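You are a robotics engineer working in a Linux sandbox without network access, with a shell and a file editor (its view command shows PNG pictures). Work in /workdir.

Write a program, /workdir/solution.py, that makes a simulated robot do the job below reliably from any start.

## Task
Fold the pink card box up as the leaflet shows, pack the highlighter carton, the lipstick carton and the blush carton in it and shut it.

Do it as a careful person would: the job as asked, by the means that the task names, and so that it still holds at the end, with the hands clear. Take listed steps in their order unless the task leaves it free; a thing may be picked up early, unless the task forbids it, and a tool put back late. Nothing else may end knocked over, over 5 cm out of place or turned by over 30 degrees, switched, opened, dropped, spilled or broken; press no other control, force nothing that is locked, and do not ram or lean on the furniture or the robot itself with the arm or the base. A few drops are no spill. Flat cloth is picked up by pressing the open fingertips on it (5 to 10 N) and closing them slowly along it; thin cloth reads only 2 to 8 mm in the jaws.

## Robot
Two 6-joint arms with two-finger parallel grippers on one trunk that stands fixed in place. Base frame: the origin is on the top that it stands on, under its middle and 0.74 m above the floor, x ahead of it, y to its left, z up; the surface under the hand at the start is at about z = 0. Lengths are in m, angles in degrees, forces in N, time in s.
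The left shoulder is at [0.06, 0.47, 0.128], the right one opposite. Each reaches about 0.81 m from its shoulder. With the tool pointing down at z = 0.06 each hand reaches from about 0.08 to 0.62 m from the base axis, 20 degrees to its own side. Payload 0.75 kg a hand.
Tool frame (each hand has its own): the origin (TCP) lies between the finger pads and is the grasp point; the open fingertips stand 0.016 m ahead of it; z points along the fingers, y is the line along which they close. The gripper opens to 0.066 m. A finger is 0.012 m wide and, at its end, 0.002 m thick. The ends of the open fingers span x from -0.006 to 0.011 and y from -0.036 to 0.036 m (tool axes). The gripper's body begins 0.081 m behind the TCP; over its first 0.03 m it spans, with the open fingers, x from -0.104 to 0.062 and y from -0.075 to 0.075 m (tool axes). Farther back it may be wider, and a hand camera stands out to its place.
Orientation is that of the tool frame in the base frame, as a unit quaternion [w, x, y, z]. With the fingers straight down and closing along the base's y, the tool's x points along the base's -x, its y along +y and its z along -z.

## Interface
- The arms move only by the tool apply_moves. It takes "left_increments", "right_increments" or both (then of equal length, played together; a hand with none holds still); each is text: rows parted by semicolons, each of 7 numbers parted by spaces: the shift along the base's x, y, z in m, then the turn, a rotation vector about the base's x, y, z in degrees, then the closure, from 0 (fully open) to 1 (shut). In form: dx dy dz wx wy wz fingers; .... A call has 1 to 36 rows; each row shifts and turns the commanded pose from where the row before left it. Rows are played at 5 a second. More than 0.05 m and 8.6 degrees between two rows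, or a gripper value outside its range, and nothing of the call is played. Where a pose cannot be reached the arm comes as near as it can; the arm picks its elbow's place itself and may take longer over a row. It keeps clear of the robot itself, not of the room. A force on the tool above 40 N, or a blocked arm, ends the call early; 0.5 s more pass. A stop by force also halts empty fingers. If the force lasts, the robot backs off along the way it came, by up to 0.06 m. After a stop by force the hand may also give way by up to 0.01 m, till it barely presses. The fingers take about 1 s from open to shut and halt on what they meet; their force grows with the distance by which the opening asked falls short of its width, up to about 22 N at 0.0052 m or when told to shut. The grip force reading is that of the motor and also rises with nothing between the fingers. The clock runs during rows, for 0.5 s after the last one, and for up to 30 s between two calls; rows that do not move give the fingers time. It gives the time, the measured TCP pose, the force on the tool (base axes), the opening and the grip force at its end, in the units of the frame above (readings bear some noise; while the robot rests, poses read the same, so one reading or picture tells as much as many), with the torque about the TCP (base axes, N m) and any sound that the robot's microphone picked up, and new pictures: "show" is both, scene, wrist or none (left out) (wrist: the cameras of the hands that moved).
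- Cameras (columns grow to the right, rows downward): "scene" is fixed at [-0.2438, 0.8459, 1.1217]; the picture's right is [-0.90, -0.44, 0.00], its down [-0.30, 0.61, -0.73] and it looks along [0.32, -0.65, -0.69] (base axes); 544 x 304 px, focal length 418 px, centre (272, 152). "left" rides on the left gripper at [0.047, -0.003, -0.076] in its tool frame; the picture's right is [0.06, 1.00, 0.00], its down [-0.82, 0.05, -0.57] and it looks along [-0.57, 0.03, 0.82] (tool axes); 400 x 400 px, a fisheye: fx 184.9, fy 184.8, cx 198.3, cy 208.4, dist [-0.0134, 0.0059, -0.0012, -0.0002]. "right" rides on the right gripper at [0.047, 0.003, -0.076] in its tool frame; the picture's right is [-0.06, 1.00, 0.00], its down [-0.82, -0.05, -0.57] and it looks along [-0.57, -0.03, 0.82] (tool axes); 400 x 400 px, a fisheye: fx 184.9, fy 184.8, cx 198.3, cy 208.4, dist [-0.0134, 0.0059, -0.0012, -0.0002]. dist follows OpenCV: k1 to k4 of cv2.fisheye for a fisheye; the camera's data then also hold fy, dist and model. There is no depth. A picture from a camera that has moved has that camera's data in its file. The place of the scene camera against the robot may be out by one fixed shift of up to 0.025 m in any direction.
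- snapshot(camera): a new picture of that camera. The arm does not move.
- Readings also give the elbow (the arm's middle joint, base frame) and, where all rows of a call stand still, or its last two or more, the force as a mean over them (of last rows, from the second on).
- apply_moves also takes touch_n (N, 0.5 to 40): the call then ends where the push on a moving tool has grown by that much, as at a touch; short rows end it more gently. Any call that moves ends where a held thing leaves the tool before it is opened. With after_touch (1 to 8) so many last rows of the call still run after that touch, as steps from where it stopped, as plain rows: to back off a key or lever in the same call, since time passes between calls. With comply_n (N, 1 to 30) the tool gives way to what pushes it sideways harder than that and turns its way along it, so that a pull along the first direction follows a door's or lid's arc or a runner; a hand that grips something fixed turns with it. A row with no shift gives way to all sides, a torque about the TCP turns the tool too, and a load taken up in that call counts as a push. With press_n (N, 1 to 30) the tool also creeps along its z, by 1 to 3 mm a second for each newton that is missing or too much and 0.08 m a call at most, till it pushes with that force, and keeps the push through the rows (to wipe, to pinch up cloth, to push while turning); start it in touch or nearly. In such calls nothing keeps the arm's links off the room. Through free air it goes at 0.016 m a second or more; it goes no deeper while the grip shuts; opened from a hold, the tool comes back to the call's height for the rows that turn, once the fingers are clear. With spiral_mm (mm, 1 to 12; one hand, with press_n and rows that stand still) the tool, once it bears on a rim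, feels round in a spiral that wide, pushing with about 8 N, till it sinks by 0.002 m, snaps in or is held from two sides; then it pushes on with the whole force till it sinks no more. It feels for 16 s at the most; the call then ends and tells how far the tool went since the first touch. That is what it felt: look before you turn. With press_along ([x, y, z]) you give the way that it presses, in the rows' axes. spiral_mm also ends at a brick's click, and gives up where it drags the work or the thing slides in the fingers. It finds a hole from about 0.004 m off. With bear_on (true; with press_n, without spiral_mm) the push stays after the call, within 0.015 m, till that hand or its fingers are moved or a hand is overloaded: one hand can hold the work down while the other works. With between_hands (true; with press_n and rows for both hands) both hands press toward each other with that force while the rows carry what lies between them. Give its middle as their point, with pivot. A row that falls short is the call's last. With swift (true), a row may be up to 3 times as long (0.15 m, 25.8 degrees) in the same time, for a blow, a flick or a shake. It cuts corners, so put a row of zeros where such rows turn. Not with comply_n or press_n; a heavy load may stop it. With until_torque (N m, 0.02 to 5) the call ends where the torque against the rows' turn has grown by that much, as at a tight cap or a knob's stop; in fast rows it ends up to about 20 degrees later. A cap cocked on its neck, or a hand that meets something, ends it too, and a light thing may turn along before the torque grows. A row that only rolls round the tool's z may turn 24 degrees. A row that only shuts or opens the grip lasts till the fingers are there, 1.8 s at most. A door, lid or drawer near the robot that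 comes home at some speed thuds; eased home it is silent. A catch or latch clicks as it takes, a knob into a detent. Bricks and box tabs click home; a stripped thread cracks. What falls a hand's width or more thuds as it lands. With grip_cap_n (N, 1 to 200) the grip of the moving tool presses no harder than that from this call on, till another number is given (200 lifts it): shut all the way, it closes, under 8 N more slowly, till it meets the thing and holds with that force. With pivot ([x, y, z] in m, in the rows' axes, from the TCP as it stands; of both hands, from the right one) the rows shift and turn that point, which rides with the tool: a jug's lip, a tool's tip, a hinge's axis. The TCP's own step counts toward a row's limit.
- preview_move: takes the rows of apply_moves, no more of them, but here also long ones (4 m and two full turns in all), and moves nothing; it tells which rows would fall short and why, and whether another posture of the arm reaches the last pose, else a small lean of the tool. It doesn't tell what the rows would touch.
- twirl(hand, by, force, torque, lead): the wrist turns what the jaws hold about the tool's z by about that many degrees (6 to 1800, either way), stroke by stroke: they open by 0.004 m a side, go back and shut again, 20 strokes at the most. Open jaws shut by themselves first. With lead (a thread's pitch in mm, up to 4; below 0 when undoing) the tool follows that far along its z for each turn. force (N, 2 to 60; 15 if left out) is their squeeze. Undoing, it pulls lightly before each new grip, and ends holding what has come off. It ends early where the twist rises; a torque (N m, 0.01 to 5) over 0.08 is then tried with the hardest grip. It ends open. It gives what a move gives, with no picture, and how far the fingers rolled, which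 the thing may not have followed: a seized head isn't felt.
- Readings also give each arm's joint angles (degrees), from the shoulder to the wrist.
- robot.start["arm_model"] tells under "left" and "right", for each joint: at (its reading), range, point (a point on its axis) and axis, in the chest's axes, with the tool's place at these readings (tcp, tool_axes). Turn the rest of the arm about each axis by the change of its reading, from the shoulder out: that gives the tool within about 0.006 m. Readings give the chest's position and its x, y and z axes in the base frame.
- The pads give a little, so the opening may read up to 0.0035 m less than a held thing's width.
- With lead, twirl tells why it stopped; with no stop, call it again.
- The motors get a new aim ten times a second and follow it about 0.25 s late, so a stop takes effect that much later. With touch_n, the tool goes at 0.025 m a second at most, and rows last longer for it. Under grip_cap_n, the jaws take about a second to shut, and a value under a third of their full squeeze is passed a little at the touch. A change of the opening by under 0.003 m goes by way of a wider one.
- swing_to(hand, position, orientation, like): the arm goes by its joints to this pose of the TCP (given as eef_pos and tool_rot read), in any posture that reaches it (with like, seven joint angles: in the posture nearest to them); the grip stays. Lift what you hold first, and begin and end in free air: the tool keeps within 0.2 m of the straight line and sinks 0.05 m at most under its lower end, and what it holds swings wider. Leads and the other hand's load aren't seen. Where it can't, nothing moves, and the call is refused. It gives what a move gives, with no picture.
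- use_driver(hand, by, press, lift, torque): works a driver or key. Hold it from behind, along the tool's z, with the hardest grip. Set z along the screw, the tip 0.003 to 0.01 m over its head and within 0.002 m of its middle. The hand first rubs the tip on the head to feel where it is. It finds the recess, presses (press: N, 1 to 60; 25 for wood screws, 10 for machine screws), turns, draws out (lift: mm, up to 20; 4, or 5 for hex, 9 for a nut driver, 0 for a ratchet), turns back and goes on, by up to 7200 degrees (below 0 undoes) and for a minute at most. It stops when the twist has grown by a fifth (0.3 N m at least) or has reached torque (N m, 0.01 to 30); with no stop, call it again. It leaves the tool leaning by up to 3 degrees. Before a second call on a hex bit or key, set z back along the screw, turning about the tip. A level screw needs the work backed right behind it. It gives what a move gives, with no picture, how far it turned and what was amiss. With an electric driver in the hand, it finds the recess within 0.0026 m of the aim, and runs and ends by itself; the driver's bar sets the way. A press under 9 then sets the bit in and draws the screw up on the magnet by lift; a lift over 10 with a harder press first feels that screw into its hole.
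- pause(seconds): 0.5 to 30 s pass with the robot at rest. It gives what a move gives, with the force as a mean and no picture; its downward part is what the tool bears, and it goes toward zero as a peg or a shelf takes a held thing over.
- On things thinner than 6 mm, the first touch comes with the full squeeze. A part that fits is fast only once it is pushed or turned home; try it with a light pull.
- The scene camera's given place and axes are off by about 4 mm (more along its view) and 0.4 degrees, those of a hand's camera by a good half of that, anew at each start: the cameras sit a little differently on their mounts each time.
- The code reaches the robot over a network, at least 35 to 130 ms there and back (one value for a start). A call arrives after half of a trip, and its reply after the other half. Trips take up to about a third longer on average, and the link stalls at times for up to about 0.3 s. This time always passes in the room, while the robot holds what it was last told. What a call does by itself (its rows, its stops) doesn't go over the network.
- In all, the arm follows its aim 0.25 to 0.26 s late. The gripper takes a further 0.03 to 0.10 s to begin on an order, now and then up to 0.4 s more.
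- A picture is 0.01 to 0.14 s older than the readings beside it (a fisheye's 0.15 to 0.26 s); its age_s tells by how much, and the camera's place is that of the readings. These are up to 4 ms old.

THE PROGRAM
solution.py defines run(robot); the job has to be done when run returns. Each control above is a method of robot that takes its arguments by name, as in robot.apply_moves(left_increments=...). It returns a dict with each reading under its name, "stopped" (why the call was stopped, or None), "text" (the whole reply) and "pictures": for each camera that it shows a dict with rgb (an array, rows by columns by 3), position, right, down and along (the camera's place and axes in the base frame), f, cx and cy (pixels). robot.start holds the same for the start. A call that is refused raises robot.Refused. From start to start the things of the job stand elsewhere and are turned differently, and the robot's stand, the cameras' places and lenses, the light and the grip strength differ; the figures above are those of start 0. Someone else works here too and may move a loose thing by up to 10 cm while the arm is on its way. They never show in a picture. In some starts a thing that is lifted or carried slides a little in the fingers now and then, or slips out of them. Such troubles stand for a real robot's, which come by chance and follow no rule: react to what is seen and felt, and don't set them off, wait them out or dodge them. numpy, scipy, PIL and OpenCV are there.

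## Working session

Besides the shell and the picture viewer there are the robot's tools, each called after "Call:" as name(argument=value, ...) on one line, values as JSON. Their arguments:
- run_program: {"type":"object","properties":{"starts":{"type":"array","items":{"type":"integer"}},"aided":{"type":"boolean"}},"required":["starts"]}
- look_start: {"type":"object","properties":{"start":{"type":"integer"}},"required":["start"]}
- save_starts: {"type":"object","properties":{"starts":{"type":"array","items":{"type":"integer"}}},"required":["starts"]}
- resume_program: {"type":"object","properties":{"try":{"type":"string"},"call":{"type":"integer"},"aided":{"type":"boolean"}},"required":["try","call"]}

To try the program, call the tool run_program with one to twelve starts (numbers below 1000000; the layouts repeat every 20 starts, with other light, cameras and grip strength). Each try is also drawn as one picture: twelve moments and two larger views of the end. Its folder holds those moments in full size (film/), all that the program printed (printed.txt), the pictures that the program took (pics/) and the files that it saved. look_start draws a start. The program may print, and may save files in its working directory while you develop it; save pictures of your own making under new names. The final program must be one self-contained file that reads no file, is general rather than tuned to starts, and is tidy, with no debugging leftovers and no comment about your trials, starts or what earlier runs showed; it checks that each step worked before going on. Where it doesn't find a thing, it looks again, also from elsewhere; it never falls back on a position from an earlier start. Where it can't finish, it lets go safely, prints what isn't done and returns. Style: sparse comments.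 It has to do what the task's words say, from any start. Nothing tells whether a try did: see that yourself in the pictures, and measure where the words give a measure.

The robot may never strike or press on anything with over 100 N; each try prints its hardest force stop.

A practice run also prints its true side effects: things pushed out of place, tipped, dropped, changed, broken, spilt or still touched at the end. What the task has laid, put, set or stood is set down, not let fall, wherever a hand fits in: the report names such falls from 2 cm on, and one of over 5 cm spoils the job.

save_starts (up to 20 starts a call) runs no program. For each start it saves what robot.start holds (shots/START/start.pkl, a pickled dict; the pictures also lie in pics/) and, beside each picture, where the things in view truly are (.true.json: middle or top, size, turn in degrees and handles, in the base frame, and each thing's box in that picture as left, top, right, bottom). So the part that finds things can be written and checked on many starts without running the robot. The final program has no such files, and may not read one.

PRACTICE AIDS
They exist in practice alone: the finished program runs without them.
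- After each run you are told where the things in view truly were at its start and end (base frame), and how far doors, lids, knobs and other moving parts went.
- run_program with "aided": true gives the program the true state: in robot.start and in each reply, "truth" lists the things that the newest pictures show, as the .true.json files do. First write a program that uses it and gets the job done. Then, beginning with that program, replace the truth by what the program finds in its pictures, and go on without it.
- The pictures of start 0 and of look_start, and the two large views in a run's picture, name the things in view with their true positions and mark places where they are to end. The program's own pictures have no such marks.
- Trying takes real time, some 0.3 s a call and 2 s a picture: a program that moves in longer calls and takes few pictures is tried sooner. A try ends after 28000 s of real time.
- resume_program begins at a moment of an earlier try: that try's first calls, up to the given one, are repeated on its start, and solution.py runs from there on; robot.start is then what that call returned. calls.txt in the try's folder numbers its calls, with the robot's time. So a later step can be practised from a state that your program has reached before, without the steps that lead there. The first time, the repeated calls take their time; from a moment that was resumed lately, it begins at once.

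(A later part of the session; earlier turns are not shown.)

View /workdir/v/a.png

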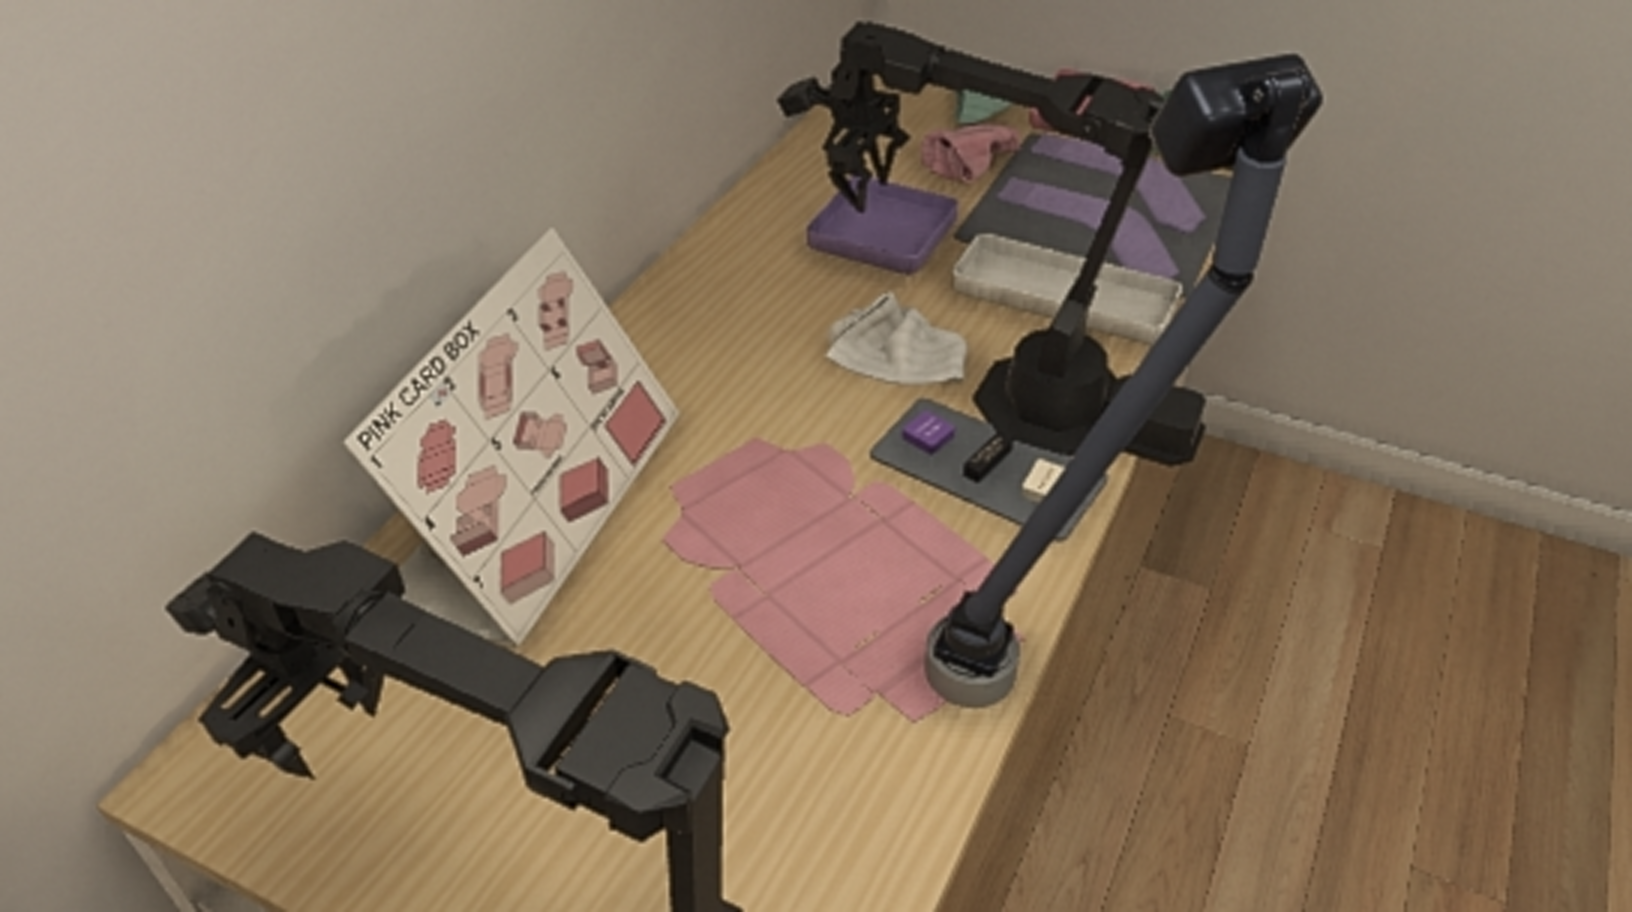

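View /workdir/v/b.png

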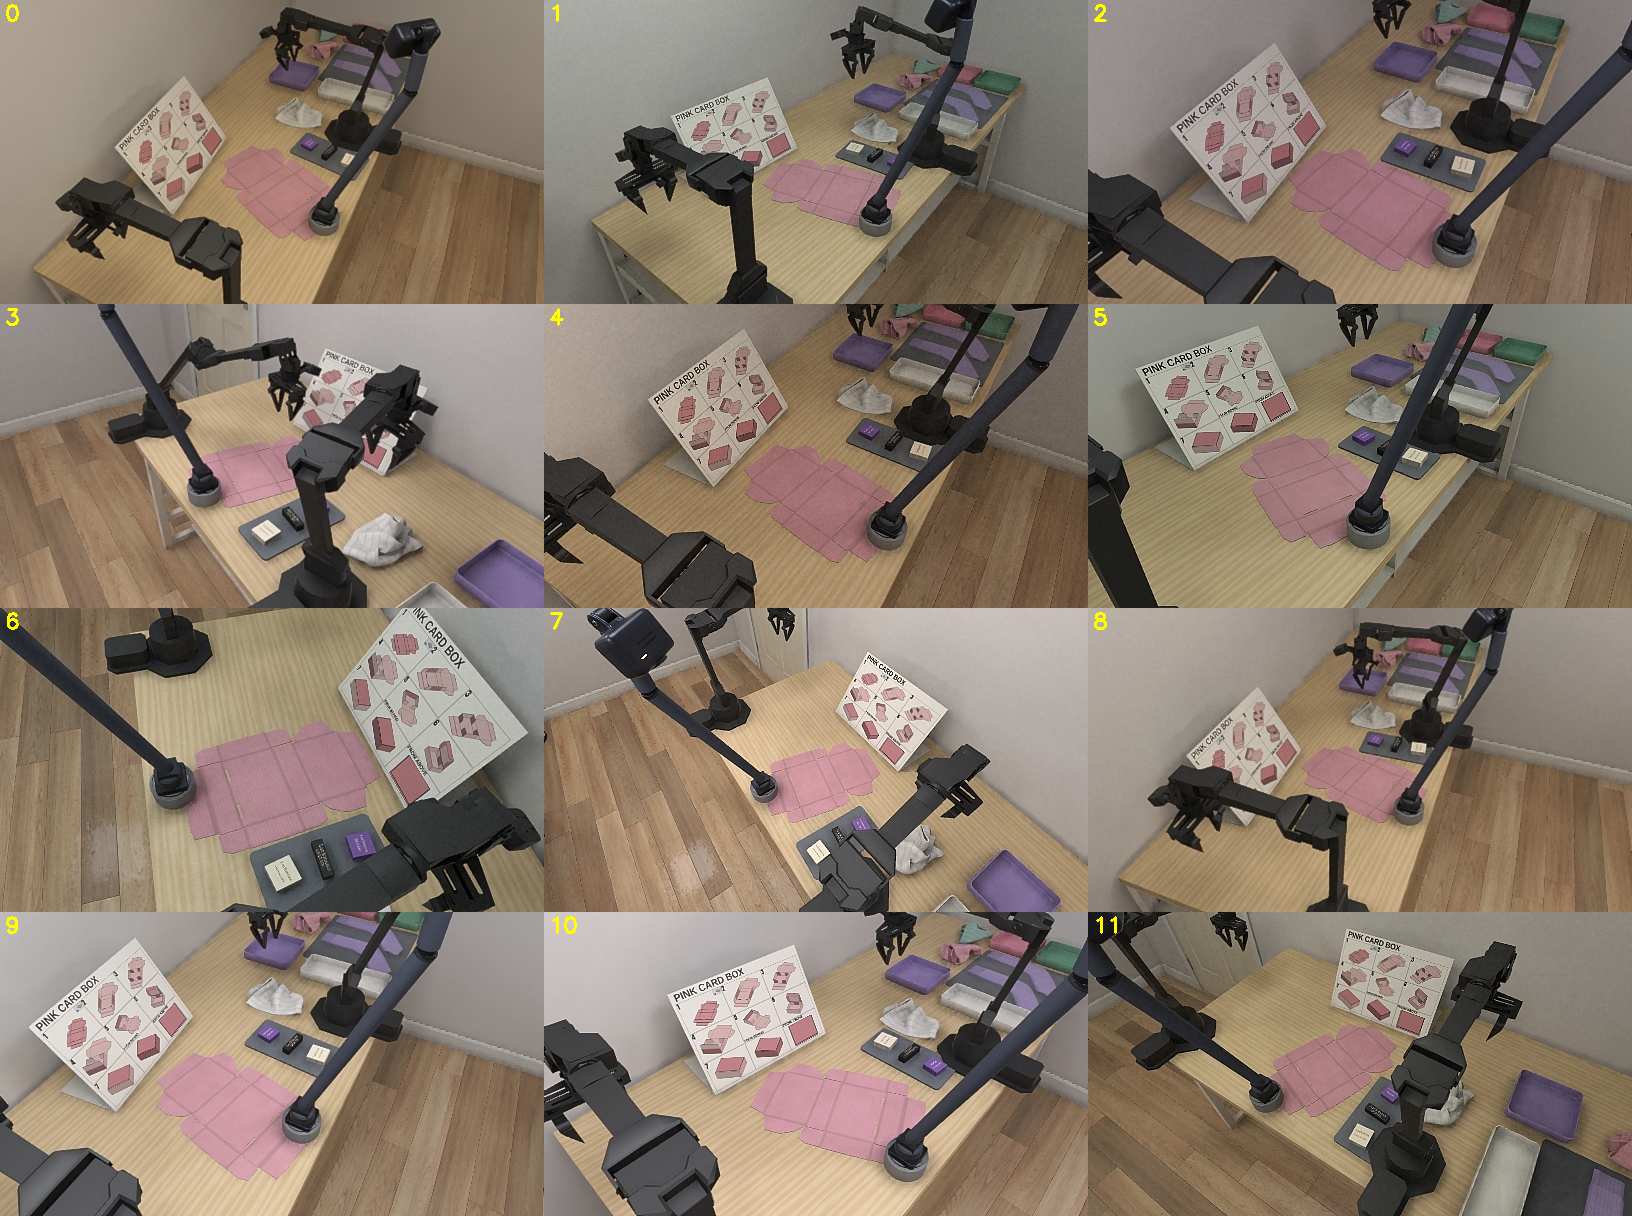

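View /workdir/v/c.png

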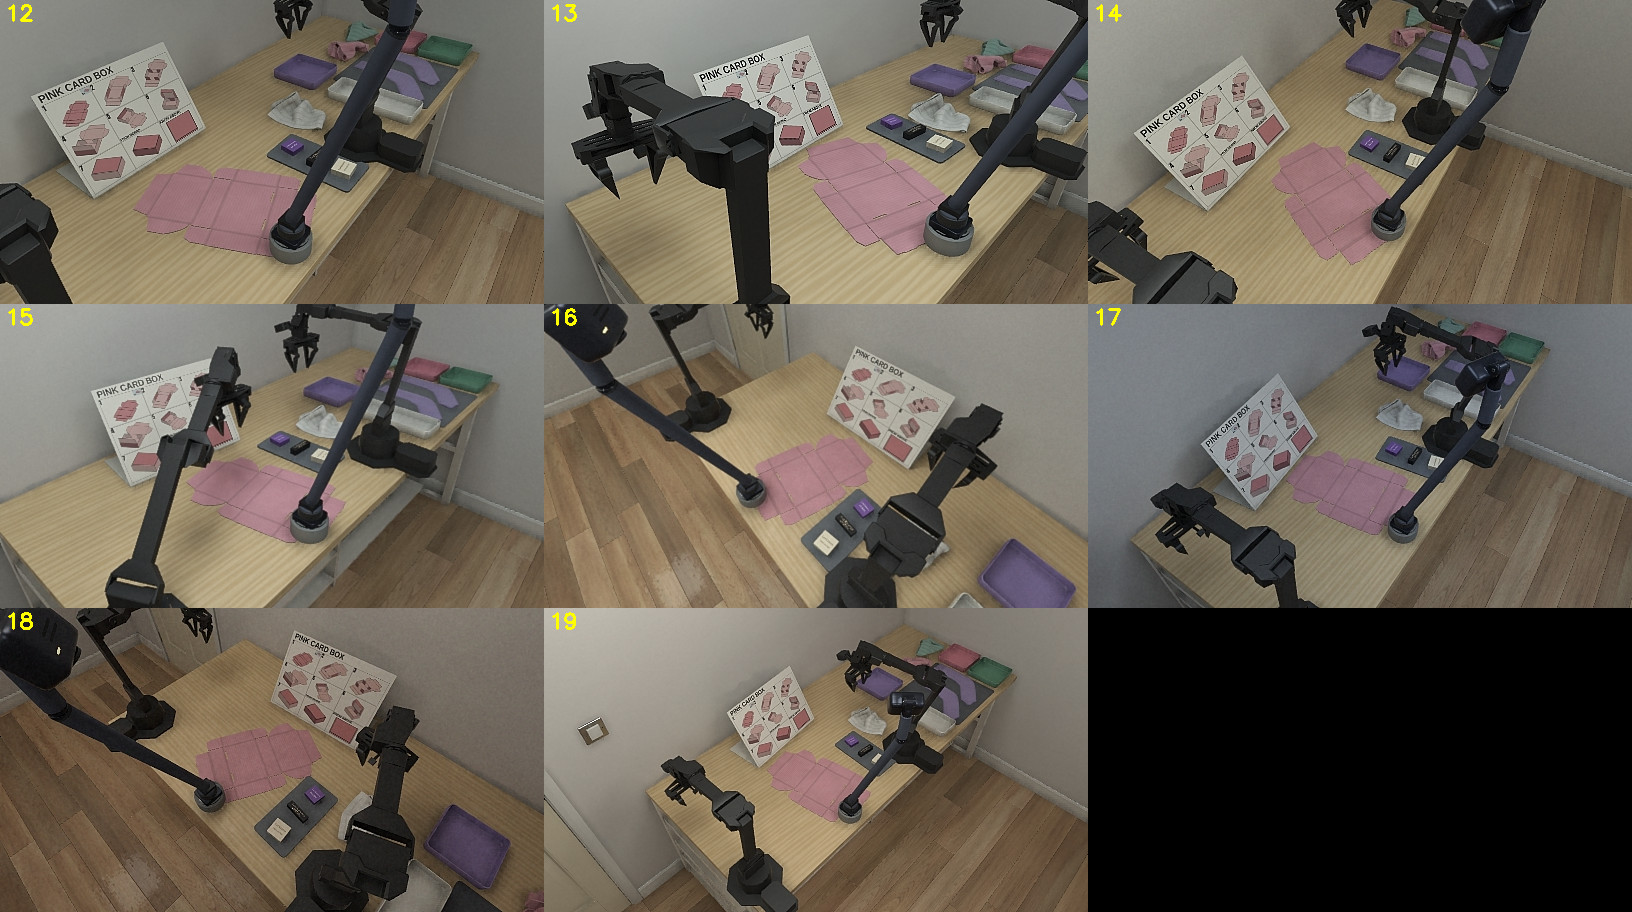

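```bash
cd /workdir && python3 -c "import mujoco; print(mujoco.__version__)"; python3 -c "
import importlib.metadata as m
print(sorted((d.metadata['Name'],d.version) for d in m.distributions()))"; python3 -c "
import json,numpy as np,pickle
parts={}
for i in range(20):
    T={}
    for c in ['scene','left','right']:
        for t in json.load(open(f'/workdir/shots/{i}/pics/000_{c}.true.json'))['things']: T[t['name']]=t
    s=pickle.load(open(f'/workdir/shots/{i}/start.pkl','rb'))
    b=T.get('pink card box')
    g=lambda n:(T[n]['centre'][:2],T[n]['yaw']) if n in T else None
    print(i,g('pink card box'),b and b['size'],'H',g('highlighter carton'),'L',g('lipstick carton'),'B',g('blush carton'),'W',g('narrow work board'))
    print('     sh',s['arm_model']['left']['point'][1],s['arm_model']['right']['point'][1],s['chest position'],s['left_eef_pos'],s['right_eef_pos'],s['pictures']['scene']['position'],s['pictures']['scene']['f'],[n for n in T if 'pink' not in n and 'carton' not in n])
    if not b: continue
    a=np.radians(b['yaw']+90);R=np.array([[np.cos(a),np.sin(a)],[-np.sin(a),np.cos(a)]]);c=np.array(b['centre'][:2])
    for n,t in T.items():
        if 'pivot' in t:
            parts.setdefault(n,[]).append(np.r_[R@(t['centre'][:2]-c),R@(t['pivot'][:2]-c),R@t['axis'][:2],R@(t['handles'][0][:2]-c) if 'handles' in t else [0,0],np.array(t['shut_open'])/1000])
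np.set_printoptions(suppress=True,precision=1,linewidth=200)
for n,v in parts.items(): print(n,len(v),np.mean(v,0)*1000)
"
```

```text
3.10.0
[('PyOpenGL', '3.1.10'), ('absl-py', '2.2.2'), ('etils', '1.12.0'), ('fsspec', '2024.12.0'), ('glfw', '2.10.0'), ('importlib_resources', '6.4.4'), ('mujoco', '3.10.0'), ('numpy', '2.3.5'), ('opencv-python-headless', '4.12.0.88'), ('pillow', '12.3.0'), ('scipy', '1.16.1'), ('typing_extensions', '4.15.0'), ('zipp', '3.21.0')]
0 ([0.155, -0.057], -113.0) [0.182, 0.131, 0.002] H ([0.01, -0.301], -92.0) L ([0.097, -0.313], -103.0) B ([0.184, -0.324], -106.0) W ([0.097, -0.313], -98.0)
     sh [0.06, 0.47, 0.0] [0.06, -0.47, 0.0] [0.0, -0.0001, 0.128] [0.3961, 0.4707, 0.2462] [0.3484, -0.4828, 0.2512] [-0.2438  0.8459  1.1217] 417.6 ['white wash cloth', 'lilac tray', 'narrow work board', 'white tray']
1 ([0.165, -0.074], -75.0) [0.182, 0.131, 0.002] H ([0.281, -0.303], 101.0) L ([0.193, -0.311], 90.0) B ([0.105, -0.319], 87.0) W ([0.193, -0.311], 95.0)
     sh [0.06, 0.47, 0.0] [0.06, -0.47, 0.0] [-0.0, -0.0, 0.128] [0.3952, 0.47, 0.203] [0.2879, -0.304, 0.3373] [-0.4498  0.8675  0.9231] 417.6 ['narrow work board', 'white wash cloth']
2 ([0.192, -0.033], -98.0) [0.182, 0.131, 0.002] H ([0.066, -0.263], -83.0) L ([0.154, -0.261], -94.0) B ([0.242, -0.259], -97.0) W ([0.154, -0.261], -89.0)
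     sh [0.06, 0.47, 0.0] [0.06, -0.47, 0.0] [-0.0, -0.0002, 0.128] [0.396, 0.47, 0.2698] [0.3939, -0.4491, 0.2757] [-0.0963  0.6115  0.8657] 417.1 ['white wash cloth', 'lilac tray', 'narrow work board', 'white tray']
3 ([0.169, 0.031], -102.0) [0.182, 0.131, 0.002] H ([0.059, -0.241], -84.0) L ([0.147, -0.242], -95.0) B ([0.235, -0.242], -98.0) W None
     sh [0.06, 0.47, 0.0] [0.06, -0.47, 0.0] [0.0001, 0.0001, 0.128] [0.2886, -0.0124, 0.2077] [0.298, -0.3846, 0.258] [-0.3716 -0.9086  0.8424] 417.6 ['white wash cloth']
4 ([0.164, -0.012], -99.0) [0.182, 0.131, 0.002] H ([0.029, -0.322], -84.0) L ([0.117, -0.322], -95.0) B ([0.205, -0.322], -98.0) W ([0.117, -0.322], -90.0)
     sh [0.06, 0.47, 0.0] [0.06, -0.47, 0.0] [-0.0, 0.0002, 0.128] [0.3965, 0.471, 0.2723] [0.3284, -0.4853, 0.2777] [-0.1438  0.5837  0.8954] 397.5 ['white wash cloth', 'narrow work board', 'lilac tray', 'white tray']
5 ([0.189, -0.044], -112.0) [0.182, 0.131, 0.002] H ([0.047, -0.306], -84.0) L ([0.135, -0.306], -95.0) B ([0.223, -0.307], -98.0) W ([0.135, -0.306], -90.0)
     sh [0.06, 0.47, 0.0] [0.06, -0.47, 0.0] [-0.0, 0.0001, 0.128] [0.3961, 0.4698, 0.2668] [0.3225, -0.4213, 0.273] [-0.3726  0.571   0.7262] 417.6 ['white wash cloth', 'narrow work board', 'white tray', 'lilac tray']
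6 ([0.191, -0.034], -85.0) [0.182, 0.131, 0.002] H ([0.19, -0.258], -78.0) L ([0.278, -0.248], -89.0) B ([0.365, -0.239], -92.0) W ([0.278, -0.248], -84.0)
     sh [0.06, 0.47, 0.0] [0.06, -0.47, 0.0] [-0.0001, -0.0001, 0.1279] [0.3962, 0.4706, 0.2532] [0.3534, -0.3856, 0.2576] [ 0.0907 -0.5289  0.8549] 417.6 ['white wash cloth', 'narrow work board', 'lilac tray', 'white tray']
7 ([0.16, -0.064], -104.0) [0.182, 0.131, 0.002] H ([0.029, -0.314], -88.0) L ([0.117, -0.32], -99.0) B ([0.205, -0.326], -102.0) W ([0.117, -0.32], -94.0)
     sh [0.06, 0.47, 0.0] [0.06, -0.47, 0.0] [-0.0001, 0.0, 0.1281] [0.3967, 0.471, 0.2897] [0.2956, -0.4515, 0.2947] [-0.1325 -0.5224  0.9407] 272.0 ['white wash cloth', 'narrow work board', 'white tray', 'lilac tray']
8 ([0.155, -0.092], -103.0) [0.182, 0.131, 0.002] H ([0.054, -0.334], -80.0) L ([0.141, -0.329], -91.0) B ([0.229, -0.323], -94.0) W ([0.141, -0.329], -86.0)
     sh [0.06, 0.47, 0.0] [0.06, -0.47, 0.0] [0.0001, 0.0002, 0.1281] [0.3963, 0.4706, 0.2483] [0.2978, -0.3691, 0.2541] [-0.1669  0.9497  1.0652] 417.6 ['white wash cloth', 'narrow work board']
9 ([0.143, 0.039], -102.0) [0.182, 0.131, 0.002] H ([0.057, -0.247], -88.0) L ([0.145, -0.253], -99.0) B ([0.233, -0.259], -102.0) W ([0.145, -0.253], -94.0)
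     sh [0.06, 0.47, 0.0] [0.06, -0.47, 0.0] [-0.0001, 0.0002, 0.1279] [0.3965, 0.4692, 0.2695] [0.2959, -0.3816, 0.2734] [-0.1832  0.5289  0.8863] 388.2 ['white wash cloth', 'narrow work board', 'white tray', 'lilac tray']
10 ([0.186, -0.053], -65.0) [0.182, 0.131, 0.002] H ([0.291, -0.328], 97.0) L ([0.203, -0.33], 86.0) B ([0.115, -0.332], 83.0) W ([0.203, -0.33], 91.0)
     sh [0.06, 0.47, 0.0] [0.06, -0.47, 0.0] [-0.0003, 0.0002, 0.1281] [0.3964, 0.4693, 0.252] [0.3603, -0.4196, 0.257] [-0.2217  0.5252  0.8377] 394.6 ['white wash cloth', 'narrow work board', 'lilac tray']
11 ([0.183, -0.077], -111.0) [0.182, 0.131, 0.002] H ([0.045, -0.329], -85.0) L ([0.133, -0.331], -96.0) B ([0.221, -0.333], -99.0) W ([0.133, -0.331], -91.0)
     sh [0.06, 0.47, 0.0] [0.06, -0.47, 0.0] [-0.0, -0.0001, 0.128] [0.3952, 0.4708, 0.2028] [0.3243, -0.4882, 0.3044] [-0.2882 -0.529   0.8678] 308.9 ['white wash cloth', 'narrow work board', 'lilac tray', 'white tray']
12 ([0.168, -0.041], -66.0) [0.182, 0.131, 0.002] H ([0.028, -0.312], -84.0) L ([0.116, -0.311], -95.0) B ([0.204, -0.311], -98.0) W ([0.116, -0.311], -90.0)
     sh [0.06, 0.47, 0.0] [0.06, -0.47, 0.0] [0.0001, -0.0001, 0.128] [0.3955, 0.4695, 0.2034] [0.3181, -0.4699, 0.309] [-0.349   0.5357  0.7985] 417.6 ['white wash cloth', 'narrow work board', 'white tray', 'lilac tray']
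13 ([0.19, -0.024], -108.0) [0.182, 0.131, 0.002] H ([0.206, -0.323], -86.0) L ([0.294, -0.326], -97.0) B ([0.382, -0.33], -100.0) W ([0.294, -0.326], -92.0)
     sh [0.06, 0.47, 0.0] [0.06, -0.47, 0.0] [-0.0, -0.0, 0.128] [0.3951, 0.4698, 0.2033] [0.2988, -0.3767, 0.2967] [-0.2325  0.6623  0.6609] 411.1 ['narrow work board', 'white wash cloth']
14 ([0.155, 0.01], -113.0) [0.182, 0.131, 0.002] H ([0.027, -0.253], -83.0) L ([0.115, -0.252], -94.0) B ([0.203, -0.25], -97.0) W ([0.115, -0.252], -89.0)
     sh [0.06, 0.47, 0.0] [0.06, -0.47, 0.0] [0.0001, 0.0001, 0.1281] [0.3953, 0.4707, 0.2031] [0.3701, -0.4456, 0.3167] [-0.201   0.5088  0.9182] 350.4 ['white wash cloth', 'lilac tray', 'white tray', 'narrow work board']
15 ([0.145, -0.047], -79.0) [0.182, 0.131, 0.002] H ([0.169, -0.297], -81.0) L ([0.257, -0.293], -92.0) B ([0.345, -0.288], -95.0) W ([0.257, -0.293], -87.0)
     sh [0.06, 0.47, 0.0] [0.06, -0.47, 0.0] [-0.0001, 0.0001, 0.128] [0.2877, -0.0146, 0.2044] [0.3694, -0.4243, 0.2443] [-0.4536  0.6856  0.7727] 417.6 ['white wash cloth', 'narrow work board']
16 ([0.166, -0.055], -100.0) [0.182, 0.131, 0.002] H ([0.082, -0.3], -82.0) L ([0.17, -0.296], -93.0) B ([0.257, -0.292], -96.0) W ([0.17, -0.296], -88.0)
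     sh [0.06, 0.47, 0.0] [0.06, -0.47, 0.0] [0.0001, -0.0001, 0.128] [0.3966, 0.4697, 0.2653] [0.3707, -0.4219, 0.2713] [-0.1415 -0.5103  0.8802] 274.1 ['white wash cloth', 'narrow work board', 'lilac tray']
17 ([0.198, -0.055], -82.0) [0.182, 0.131, 0.002] H ([0.041, -0.322], -76.0) L ([0.129, -0.31], -87.0) B ([0.216, -0.297], -90.0) W ([0.129, -0.31], -82.0)
     sh [0.06, 0.47, 0.0] [0.06, -0.47, 0.0] [-0.0002, 0.0001, 0.128] [0.3952, 0.4696, 0.2033] [0.3053, -0.3839, 0.3151] [-0.3191  0.73    1.1981] 417.6 ['white wash cloth', 'narrow work board']
18 ([0.186, 0.026], -119.0) [0.182, 0.131, 0.002] H ([0.075, -0.251], -86.0) L ([0.163, -0.253], -97.0) B ([0.251, -0.256], -100.0) W ([0.163, -0.253], -92.0)
     sh [0.06, 0.47, 0.0] [0.06, -0.47, 0.0] [-0.0001, 0.0, 0.128] [0.3963, 0.4709, 0.2253] [0.3291, -0.3695, 0.2306] [-0.1462 -0.4248  0.8837] 274.8 ['white wash cloth', 'narrow work board', 'lilac tray', 'white tray']
19 ([0.161, -0.035], -80.0) [0.182, 0.131, 0.002] H ([0.086, -0.31], -85.0) L ([0.174, -0.312], -96.0) B ([0.262, -0.314], -99.0) W ([0.174, -0.312], -91.0)
     sh [0.06, 0.47, 0.0] [0.06, -0.47, 0.0] [-0.0001, -0.0002, 0.1279] [0.3951, 0.4705, 0.2029] [0.2936, -0.3654, 0.3134] [-0.5833  0.8027  1.4966] 417.6 ['white wash cloth', 'narrow work board']
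pink card box right lid wing 19 [ 182.7 -107.   179.6  -87.5 -999.8    1.2  195.4 -124.5   90.     0. ]
pink card box right back ear 17 [  91.5 -117.4   62.8 -118.1   -0.6 -999.5  113.4 -113.2   90.     0. ]
pink card box lid flap 8 [ 262.7   -0.3  240.7   -0.3   -0.8 -998.6  277.8   -0.5   90.     0. ]
pink card box lid 10 [ 179.5   -0.3  118.3   -0.1   -1.4 -999.6    0.     0.    90.     0. ]
pink card box right side 14 [  -0.2 -117.6   -0.   -91.2 -999.6    0.5    0.     0.    90.     0. ]
pink card box right front ear 6 [ -91.9 -117.5  -62.8 -118.2   -2.3  999.3 -114.7 -113.2   90.     0. ]
pink card box back wall 8 [   92.2    -0.2    65.7    -0.     -0.9 -1000.1     0.      0.     90.      0. ]
pink card box front wall 2 [ -92.1   -0.1  -65.3   -0.4   -4.1 1002.2    0.     0.    90.     0. ]
pink card box left back ear 3 [  90.9  117.5   62.2  118.2    3.8 -997.7  113.1  107.4   90.     0. ]
pink card box left lid wing 7 [182.4 107.5 179.5  87.8 998.5   2.9 195.4 124.6  90.    0. ]
pink card box left side 4 [   0.3  117.8    0.3   91.1 1001.     1.4    0.     0.    90.     0. ]
```

```bash
cd /workdir && cat > tools/cam.py <<'EOF'
import numpy as np, cv2, json, pickle
def load(path):
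    c=json.load(open(path.replace('.png','.json'))); c['rgb']=cv2.imread(path)[:,:,::-1].copy(); return c
def project(c,P):
    P=np.asarray(P,float); d=P-np.array(c['position'])
    x=d@np.array(c['right']);y=d@np.array(c['down']);z=d@np.array(c['along'])
    if c.get('model')=='fisheye':
        r=np.hypot(x,y)+1e-12; th=np.arctan2(r,z); k=c['dist']
        td=th*(1+k[0]*th**2+k[1]*th**4+k[2]*th**6+k[3]*th**8)
        return np.stack([c['cx']+c['f']*td*x/r,c['cy']+c['fy']*td*y/r],-1)
    return np.stack([c['cx']+c['f']*x/z,c['cy']+c.get('fy',c['f'])*y/z],-1)
def ray(c,uv):
    uv=np.asarray(uv,float)
    x=(uv[...,0]-c['cx'])/c['f'];y=(uv[...,1]-c['cy'])/c.get('fy',c['f'])
    if c.get('model')=='fisheye':
        td=np.hypot(x,y)+1e-12; th=td.copy(); k=c['dist']
        for _ in range(8): th=td/(1+k[0]*th**2+k[1]*th**4+k[2]*th**6+k[3]*th**8)
        s=np.sin(th)/td; x,y,z=x*s,y*s,np.cos(th)
    else: z=np.ones_like(x)
    return x[...,None]*np.array(c['right'])+y[...,None]*np.array(c['down'])+z[...,None]*np.array(c['along'])
def onplane(c,uv,z=0):
    r=ray(c,uv);p=np.array(c['position']); return p+r*((z-p[2])/r[...,2])[...,None]
def warp(c,o,a,b,w,h):
    u,v=np.meshgrid(np.arange(w),np.arange(h))
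    P=np.array(o)+u[...,None]*np.array(a)+v[...,None]*np.array(b)
    m=project(c,P).astype(np.float32)
    return cv2.remap(c['rgb'],m[...,0],m[...,1],cv2.INTER_CUBIC)
EOF
python3 -c "
import sys; sys.path.insert(0,'tools')
from cam import *
ims=[]
for i in range(20):
    c=load(f'shots/{i}/pics/000_scene.png')
    m=warp(c,[0.7,0.45,0],[0,-0.0028,0],[-0.0028,0,0],340,300)[:,:,::-1].copy()
    for x in np.arange(0,0.7,0.1):
      for y in np.arange(-0.4,0.41,0.1): cv2.circle(m,(int((0.45-y)/0.0028),int((0.7-x)/0.0028)),1,(255,0,0),-1)
    cv2.putText(m,str(i),(5,20),0,0.7,(0,255,255),2); ims.append(m)
    if 'dist' in c: print(i,c.keys())
cv2.imwrite('v/a.png',np.vstack([np.hstack(ims[r*5:r*5+5]) for r in range(4)]))
c=load('shots/0/pics/000_scene.png')
print(onplane(c,[[520/3,643/3],[678/3,412/3]]))
for i in range(20):
    s=pickle.load(open(f'shots/{i}/start.pkl','rb'))
    print({k:v for k,v in s['pictures']['left'].items() if k in('f','fy','cx','cy','dist','model')},s['pictures']['left']['rgb'].shape,s['pictures']['scene']['rgb'].shape)
    from scipy.spatial.transform import Rotation as Ro
    for h in ['left','right']:
        R=Ro.from_quat(s[h+'_tool_rot'],scalar_first=True).as_matrix();c=s['pictures'][h]
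        print('   ',(R.T@(c['position']-s[h+'_eef_pos'])).round(4),(R.T@c['along']).round(3),(R.T@c['right']).round(3))
"
```

```text
[[ 0.44856852  0.20245302  0.        ]
 [ 0.49302539 -0.21633467  0.        ]]
{'f': 184.9, 'cx': 198.3, 'cy': 208.4, 'fy': 184.8, 'dist': array([-0.0134,  0.0059, -0.0012, -0.0002]), 'model': 'fisheye'} (400, 400, 3) (304, 544, 3)
    [ 0.0467 -0.0027 -0.0757] [-0.573  0.033  0.818] [0.06  0.998 0.002]
    [ 0.0472  0.0036 -0.0763] [-0.573 -0.037  0.819] [-0.06   0.998  0.003]
{'f': 184.9, 'cx': 198.3, 'cy': 208.4, 'fy': 184.8, 'dist': array([-0.0134,  0.0059, -0.0012, -0.0002]), 'model': 'fisheye'} (400, 400, 3) (304, 544, 3)
    [ 0.0471 -0.003  -0.0761] [-0.574  0.035  0.818] [ 0.06   0.998 -0.   ]
    [ 0.0464  0.0029 -0.0765] [-0.574 -0.035  0.818] [-0.06   0.998  0.   ]
{'f': 184.9, 'cx': 198.3, 'cy': 208.4, 'fy': 184.8, 'dist': array([-0.0134,  0.0059, -0.0012, -0.0002]), 'model': 'fisheye'} (400, 400, 3) (304, 544, 3)
    [ 0.0468 -0.0029 -0.0758] [-0.575  0.034  0.817] [0.06  0.998 0.   ]
    [ 0.0474  0.0032 -0.0763] [-0.575 -0.034  0.818] [-0.061  0.998 -0.001]
{'f': 184.9, 'cx': 198.3, 'cy': 208.4, 'fy': 184.8, 'dist': array([-0.0134,  0.0059, -0.0012, -0.0002]), 'model': 'fisheye'} (400, 400, 3) (304, 544, 3)
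    [ 0.047  -0.0024 -0.0759] [-0.574  0.036  0.818] [ 0.06   0.998 -0.001]
    [ 0.0468  0.0023 -0.0764] [-0.572 -0.034  0.82 ] [-0.061  0.998 -0.002]
{'f': 184.9, 'cx': 198.3, 'cy': 208.4, 'fy': 184.8, 'dist': array([-0.0134,  0.0059, -0.0012, -0.0002]), 'model': 'fisheye'} (400, 400, 3) (304, 544, 3)
    [ 0.0472 -0.0027 -0.0755] [-0.575  0.036  0.817] [ 0.061  0.998 -0.002]
    [ 0.0474  0.0025 -0.0762] [-0.575 -0.035  0.818] [-0.061  0.998 -0.   ]
{'f': 184.9, 'cx': 198.3, 'cy': 208.4, 'fy': 184.8, 'dist': array([-0.0134,  0.0059, -0.0012, -0.0002]), 'model': 'fisheye'} (400, 400, 3) (304, 544, 3)
    [ 0.047  -0.0025 -0.076 ] [-0.572  0.034  0.82 ] [0.06  0.998 0.   ]
    [ 0.0467  0.0022 -0.076 ] [-0.571 -0.034  0.82 ] [-0.06   0.998 -0.001]
{'f': 184.9, 'cx': 198.3, 'cy': 208.4, 'fy': 184.8, 'dist': array([-0.0134,  0.0059, -0.0012, -0.0002]), 'model': 'fisheye'} (400, 400, 3) (304, 544, 3)
    [ 0.0469 -0.0027 -0.0755] [-0.574  0.035  0.818] [ 0.06   0.998 -0.001]
    [ 0.0472  0.0026 -0.0764] [-0.573 -0.034  0.819] [-0.06   0.998 -0.001]
{'f': 184.9, 'cx': 198.3, 'cy': 208.4, 'fy': 184.8, 'dist': array([-0.0134,  0.0059, -0.0012, -0.0002]), 'model': 'fisheye'} (400, 400, 3) (304, 544, 3)
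    [ 0.0468 -0.0033 -0.0758] [-0.573  0.035  0.819] [ 0.06   0.998 -0.001]
    [ 0.0465  0.0033 -0.076 ] [-0.573 -0.034  0.819] [-0.061  0.998 -0.002]
{'f': 184.9, 'cx': 198.3, 'cy': 208.4, 'fy': 184.8, 'dist': array([-0.0134,  0.0059, -0.0012, -0.0002]), 'model': 'fisheye'} (400, 400, 3) (304, 544, 3)
    [ 0.0475 -0.0031 -0.0757] [-0.573  0.034  0.819] [ 0.059  0.998 -0.001]
    [ 0.0464  0.0023 -0.0763] [-0.573 -0.035  0.818] [-0.061  0.998 -0.001]
{'f': 184.9, 'cx': 198.3, 'cy': 208.4, 'fy': 184.8, 'dist': array([-0.0134,  0.0059, -0.0012, -0.0002]), 'model': 'fisheye'} (400, 400, 3) (304, 544, 3)
    [ 0.0471 -0.0027 -0.0759] [-0.573  0.036  0.818] [ 0.061  0.998 -0.   ]
    [ 0.0467  0.0029 -0.0762] [-0.573 -0.034  0.819] [-0.059  0.998  0.   ]
{'f': 184.9, 'cx': 198.3, 'cy': 208.4, 'fy': 184.8, 'dist': array([-0.0134,  0.0059, -0.0012, -0.0002]), 'model': 'fisheye'} (400, 400, 3) (304, 544, 3)
    [ 0.0468 -0.0024 -0.0757] [-0.575  0.034  0.818] [0.06  0.998 0.   ]
    [ 0.0477  0.0028 -0.0764] [-0.574 -0.035  0.818] [-0.062  0.998 -0.   ]
{'f': 184.9, 'cx': 198.3, 'cy': 208.4, 'fy': 184.8, 'dist': array([-0.0134,  0.0059, -0.0012, -0.0002]), 'model': 'fisheye'} (400, 400, 3) (304, 544, 3)
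    [ 0.0468 -0.0027 -0.076 ] [-0.572  0.033  0.819] [0.058 0.998 0.001]
    [ 0.0466  0.0033 -0.0758] [-0.572 -0.036  0.819] [-0.061  0.998  0.002]
{'f': 184.9, 'cx': 198.3, 'cy': 208.4, 'fy': 184.8, 'dist': array([-0.0134,  0.0059, -0.0012, -0.0002]), 'model': 'fisheye'} (400, 400, 3) (304, 544, 3)
    [ 0.0471 -0.0025 -0.0761] [-0.573  0.034  0.819] [0.061 0.998 0.001]
    [ 0.0473  0.0024 -0.0763] [-0.573 -0.036  0.819] [-0.061  0.998  0.002]
{'f': 184.9, 'cx': 198.3, 'cy': 208.4, 'fy': 184.8, 'dist': array([-0.0134,  0.0059, -0.0012, -0.0002]), 'model': 'fisheye'} (400, 400, 3) (304, 544, 3)
    [ 0.0473 -0.0029 -0.0759] [-0.573  0.035  0.819] [0.061 0.998 0.   ]
    [ 0.0466  0.0019 -0.0763] [-0.573 -0.034  0.819] [-0.06   0.998 -0.001]
{'f': 184.9, 'cx': 198.3, 'cy': 208.4, 'fy': 184.8, 'dist': array([-0.0134,  0.0059, -0.0012, -0.0002]), 'model': 'fisheye'} (400, 400, 3) (304, 544, 3)
    [ 0.0472 -0.0029 -0.0759] [-0.574  0.034  0.818] [ 0.058  0.998 -0.   ]
    [ 0.0466  0.0032 -0.076 ] [-0.573 -0.034  0.819] [-0.061  0.998 -0.001]
{'f': 184.9, 'cx': 198.3, 'cy': 208.4, 'fy': 184.8, 'dist': array([-0.0134,  0.0059, -0.0012, -0.0002]), 'model': 'fisheye'} (400, 400, 3) (304, 544, 3)
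    [ 0.0472 -0.0029 -0.0761] [-0.574  0.034  0.818] [0.061 0.998 0.001]
    [ 0.0464  0.0025 -0.0761] [-0.574 -0.035  0.818] [-0.06   0.998  0.   ]
{'f': 184.9, 'cx': 198.3, 'cy': 208.4, 'fy': 184.8, 'dist': array([-0.0134,  0.0059, -0.0012, -0.0002]), 'model': 'fisheye'} (400, 400, 3) (304, 544, 3)
    [ 0.0469 -0.0024 -0.0758] [-0.573  0.037  0.818] [ 0.062  0.998 -0.002]
    [ 0.0475  0.0029 -0.0763] [-0.574 -0.033  0.818] [-0.058  0.998 -0.001]
{'f': 184.9, 'cx': 198.3, 'cy': 208.4, 'fy': 184.8, 'dist': array([-0.0134,  0.0059, -0.0012, -0.0002]), 'model': 'fisheye'} (400, 400, 3) (304, 544, 3)
    [ 0.047  -0.0029 -0.0759] [-0.575  0.036  0.818] [ 0.061  0.998 -0.001]
    [ 0.0466  0.0033 -0.0761] [-0.574 -0.033  0.818] [-0.059  0.998 -0.002]
{'f': 184.9, 'cx': 198.3, 'cy': 208.4, 'fy': 184.8, 'dist': array([-0.0134,  0.0059, -0.0012, -0.0002]), 'model': 'fisheye'} (400, 400, 3) (304, 544, 3)
    [ 0.0471 -0.0032 -0.0759] [-0.573  0.034  0.819] [0.059 0.998 0.001]
    [ 0.0467  0.0032 -0.0761] [-0.573 -0.035  0.819] [-0.06   0.998  0.   ]
{'f': 184.9, 'cx': 198.3, 'cy': 208.4, 'fy': 184.8, 'dist': array([-0.0134,  0.0059, -0.0012, -0.0002]), 'model': 'fisheye'} (400, 400, 3) (304, 544, 3)
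    [ 0.0475 -0.0028 -0.0758] [-0.575  0.034  0.817] [0.059 0.998 0.001]
    [ 0.0468  0.002  -0.0764] [-0.573 -0.035  0.819] [-0.061  0.998  0.001]
```

View /workdir/v/a.png

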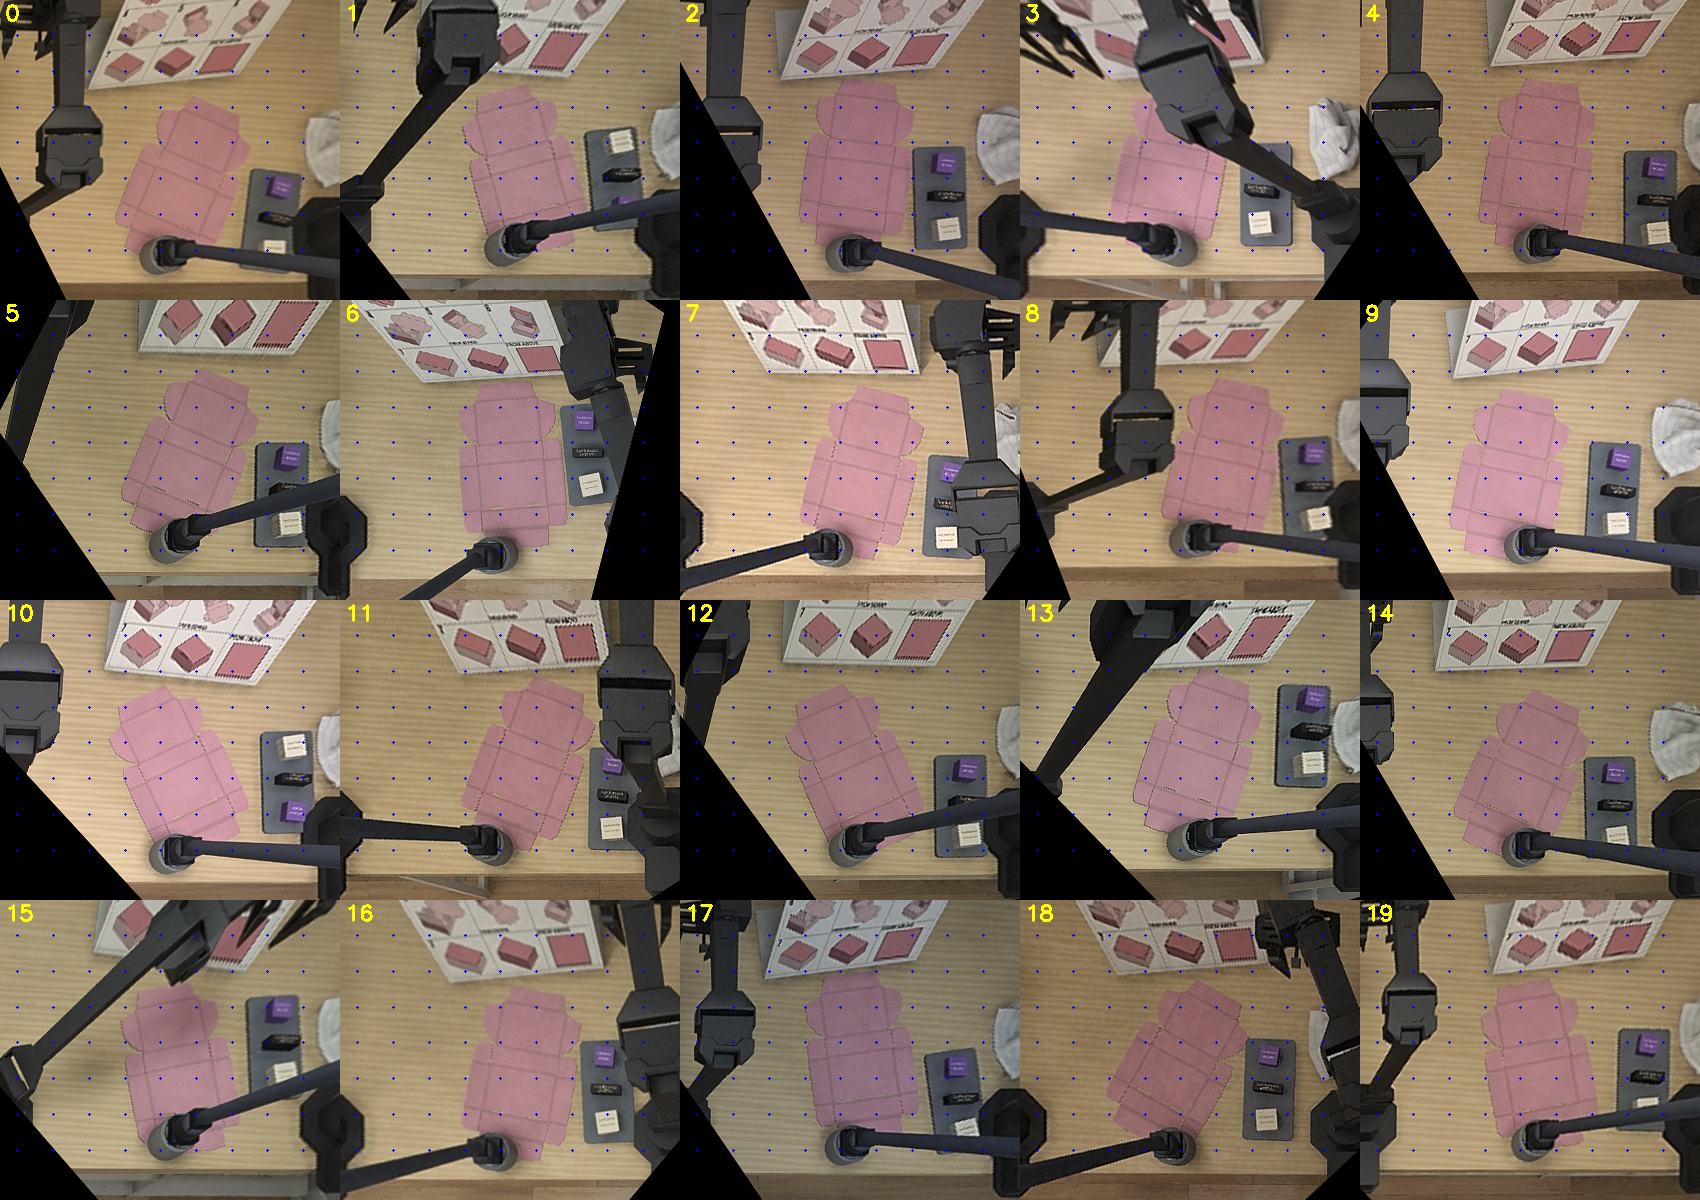

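```bash
cd /workdir && cat > solution.py <<'EOF'
import numpy as np, cv2, pickle
from scipy.spatial.transform import Rotation as Rot
np.set_printoptions(precision=4, suppress=True, linewidth=200)
DOWN=np.diag([-1.,1,-1])
def rz(a): return Rot.from_euler('z',a,degrees=True).as_matrix()
def ry(a): return Rot.from_euler('y',a,degrees=True).as_matrix()
def rx(a): return Rot.from_euler('x',a,degrees=True).as_matrix()
def pose(r,h): return np.array(r[h+'_eef_pos']),Rot.from_quat(r[h+'_tool_rot'],scalar_first=True).as_matrix()
def run(robot):
    print([a for a in dir(robot) if not a.startswith('_')])
    cmd={h:pose(robot.start,h) for h in('left','right')}
    log=[]
    def go(h,p,R,g=0,show=None,step=0.03):
        p0,R0=cmd[h]; d=np.array(p)-p0; w=Rot.from_matrix(R@R0.T).as_rotvec(degrees=True)
        n=int(max(1,np.ceil(np.linalg.norm(d)/step),np.ceil(np.linalg.norm(w)/7)))
        rows=[np.r_[d/n,w/n,g]]*n+[np.r_[np.zeros(6),g]]*2
        kw={h+'_increments':';'.join(' '.join('%.6f'%v for v in r) for r in rows)}
        if show: kw['show']=show
        r=robot.apply_moves(**kw); cmd[h]=(np.array(p),R)
        p1,R1=pose(r,h)
        print(h,np.array(p),'err',p1-p,Rot.from_matrix(R1@R.T).as_rotvec(degrees=True),r[h+'_contact_force'],r['stopped'],r['time'])
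        log.append(r)
        return r
    r=go('left',[0.30,0.2,0.2],ry(-20)@DOWN,show='both')
    print(r['text']); print(r.keys()); print(r.get('truth'))
    r=go('left',[0.38,0.0,0.2],ry(-20)@DOWN,show='both')
    for z,x in((0.27,0.52),(0.19,0.47),(0.11,0.43)):
        for y in (0.13,0.0,-0.11):
            go('left',[x-0.1*y-0.02,y,z],rz(-10)@ry(-20)@DOWN,show='wrist')
    go('left',[0.33,-0.1,0.15],ry(25)@DOWN,show='both')
    for p in ([0.22,-0.1,0.12],[0.15,-0.05,0.12],[0.15,0.05,0.08],[0.25,0.05,0.08],[0.33,-0.02,0.08],[0.1,0.1,0.05]):
        r=go('left',p,rz(-80)@DOWN,show='both')
    print(r['text']);print(r.get('truth'))
    pickle.dump(log,open('log.pkl','wb'))
EOF
```

```text
(no output)
```

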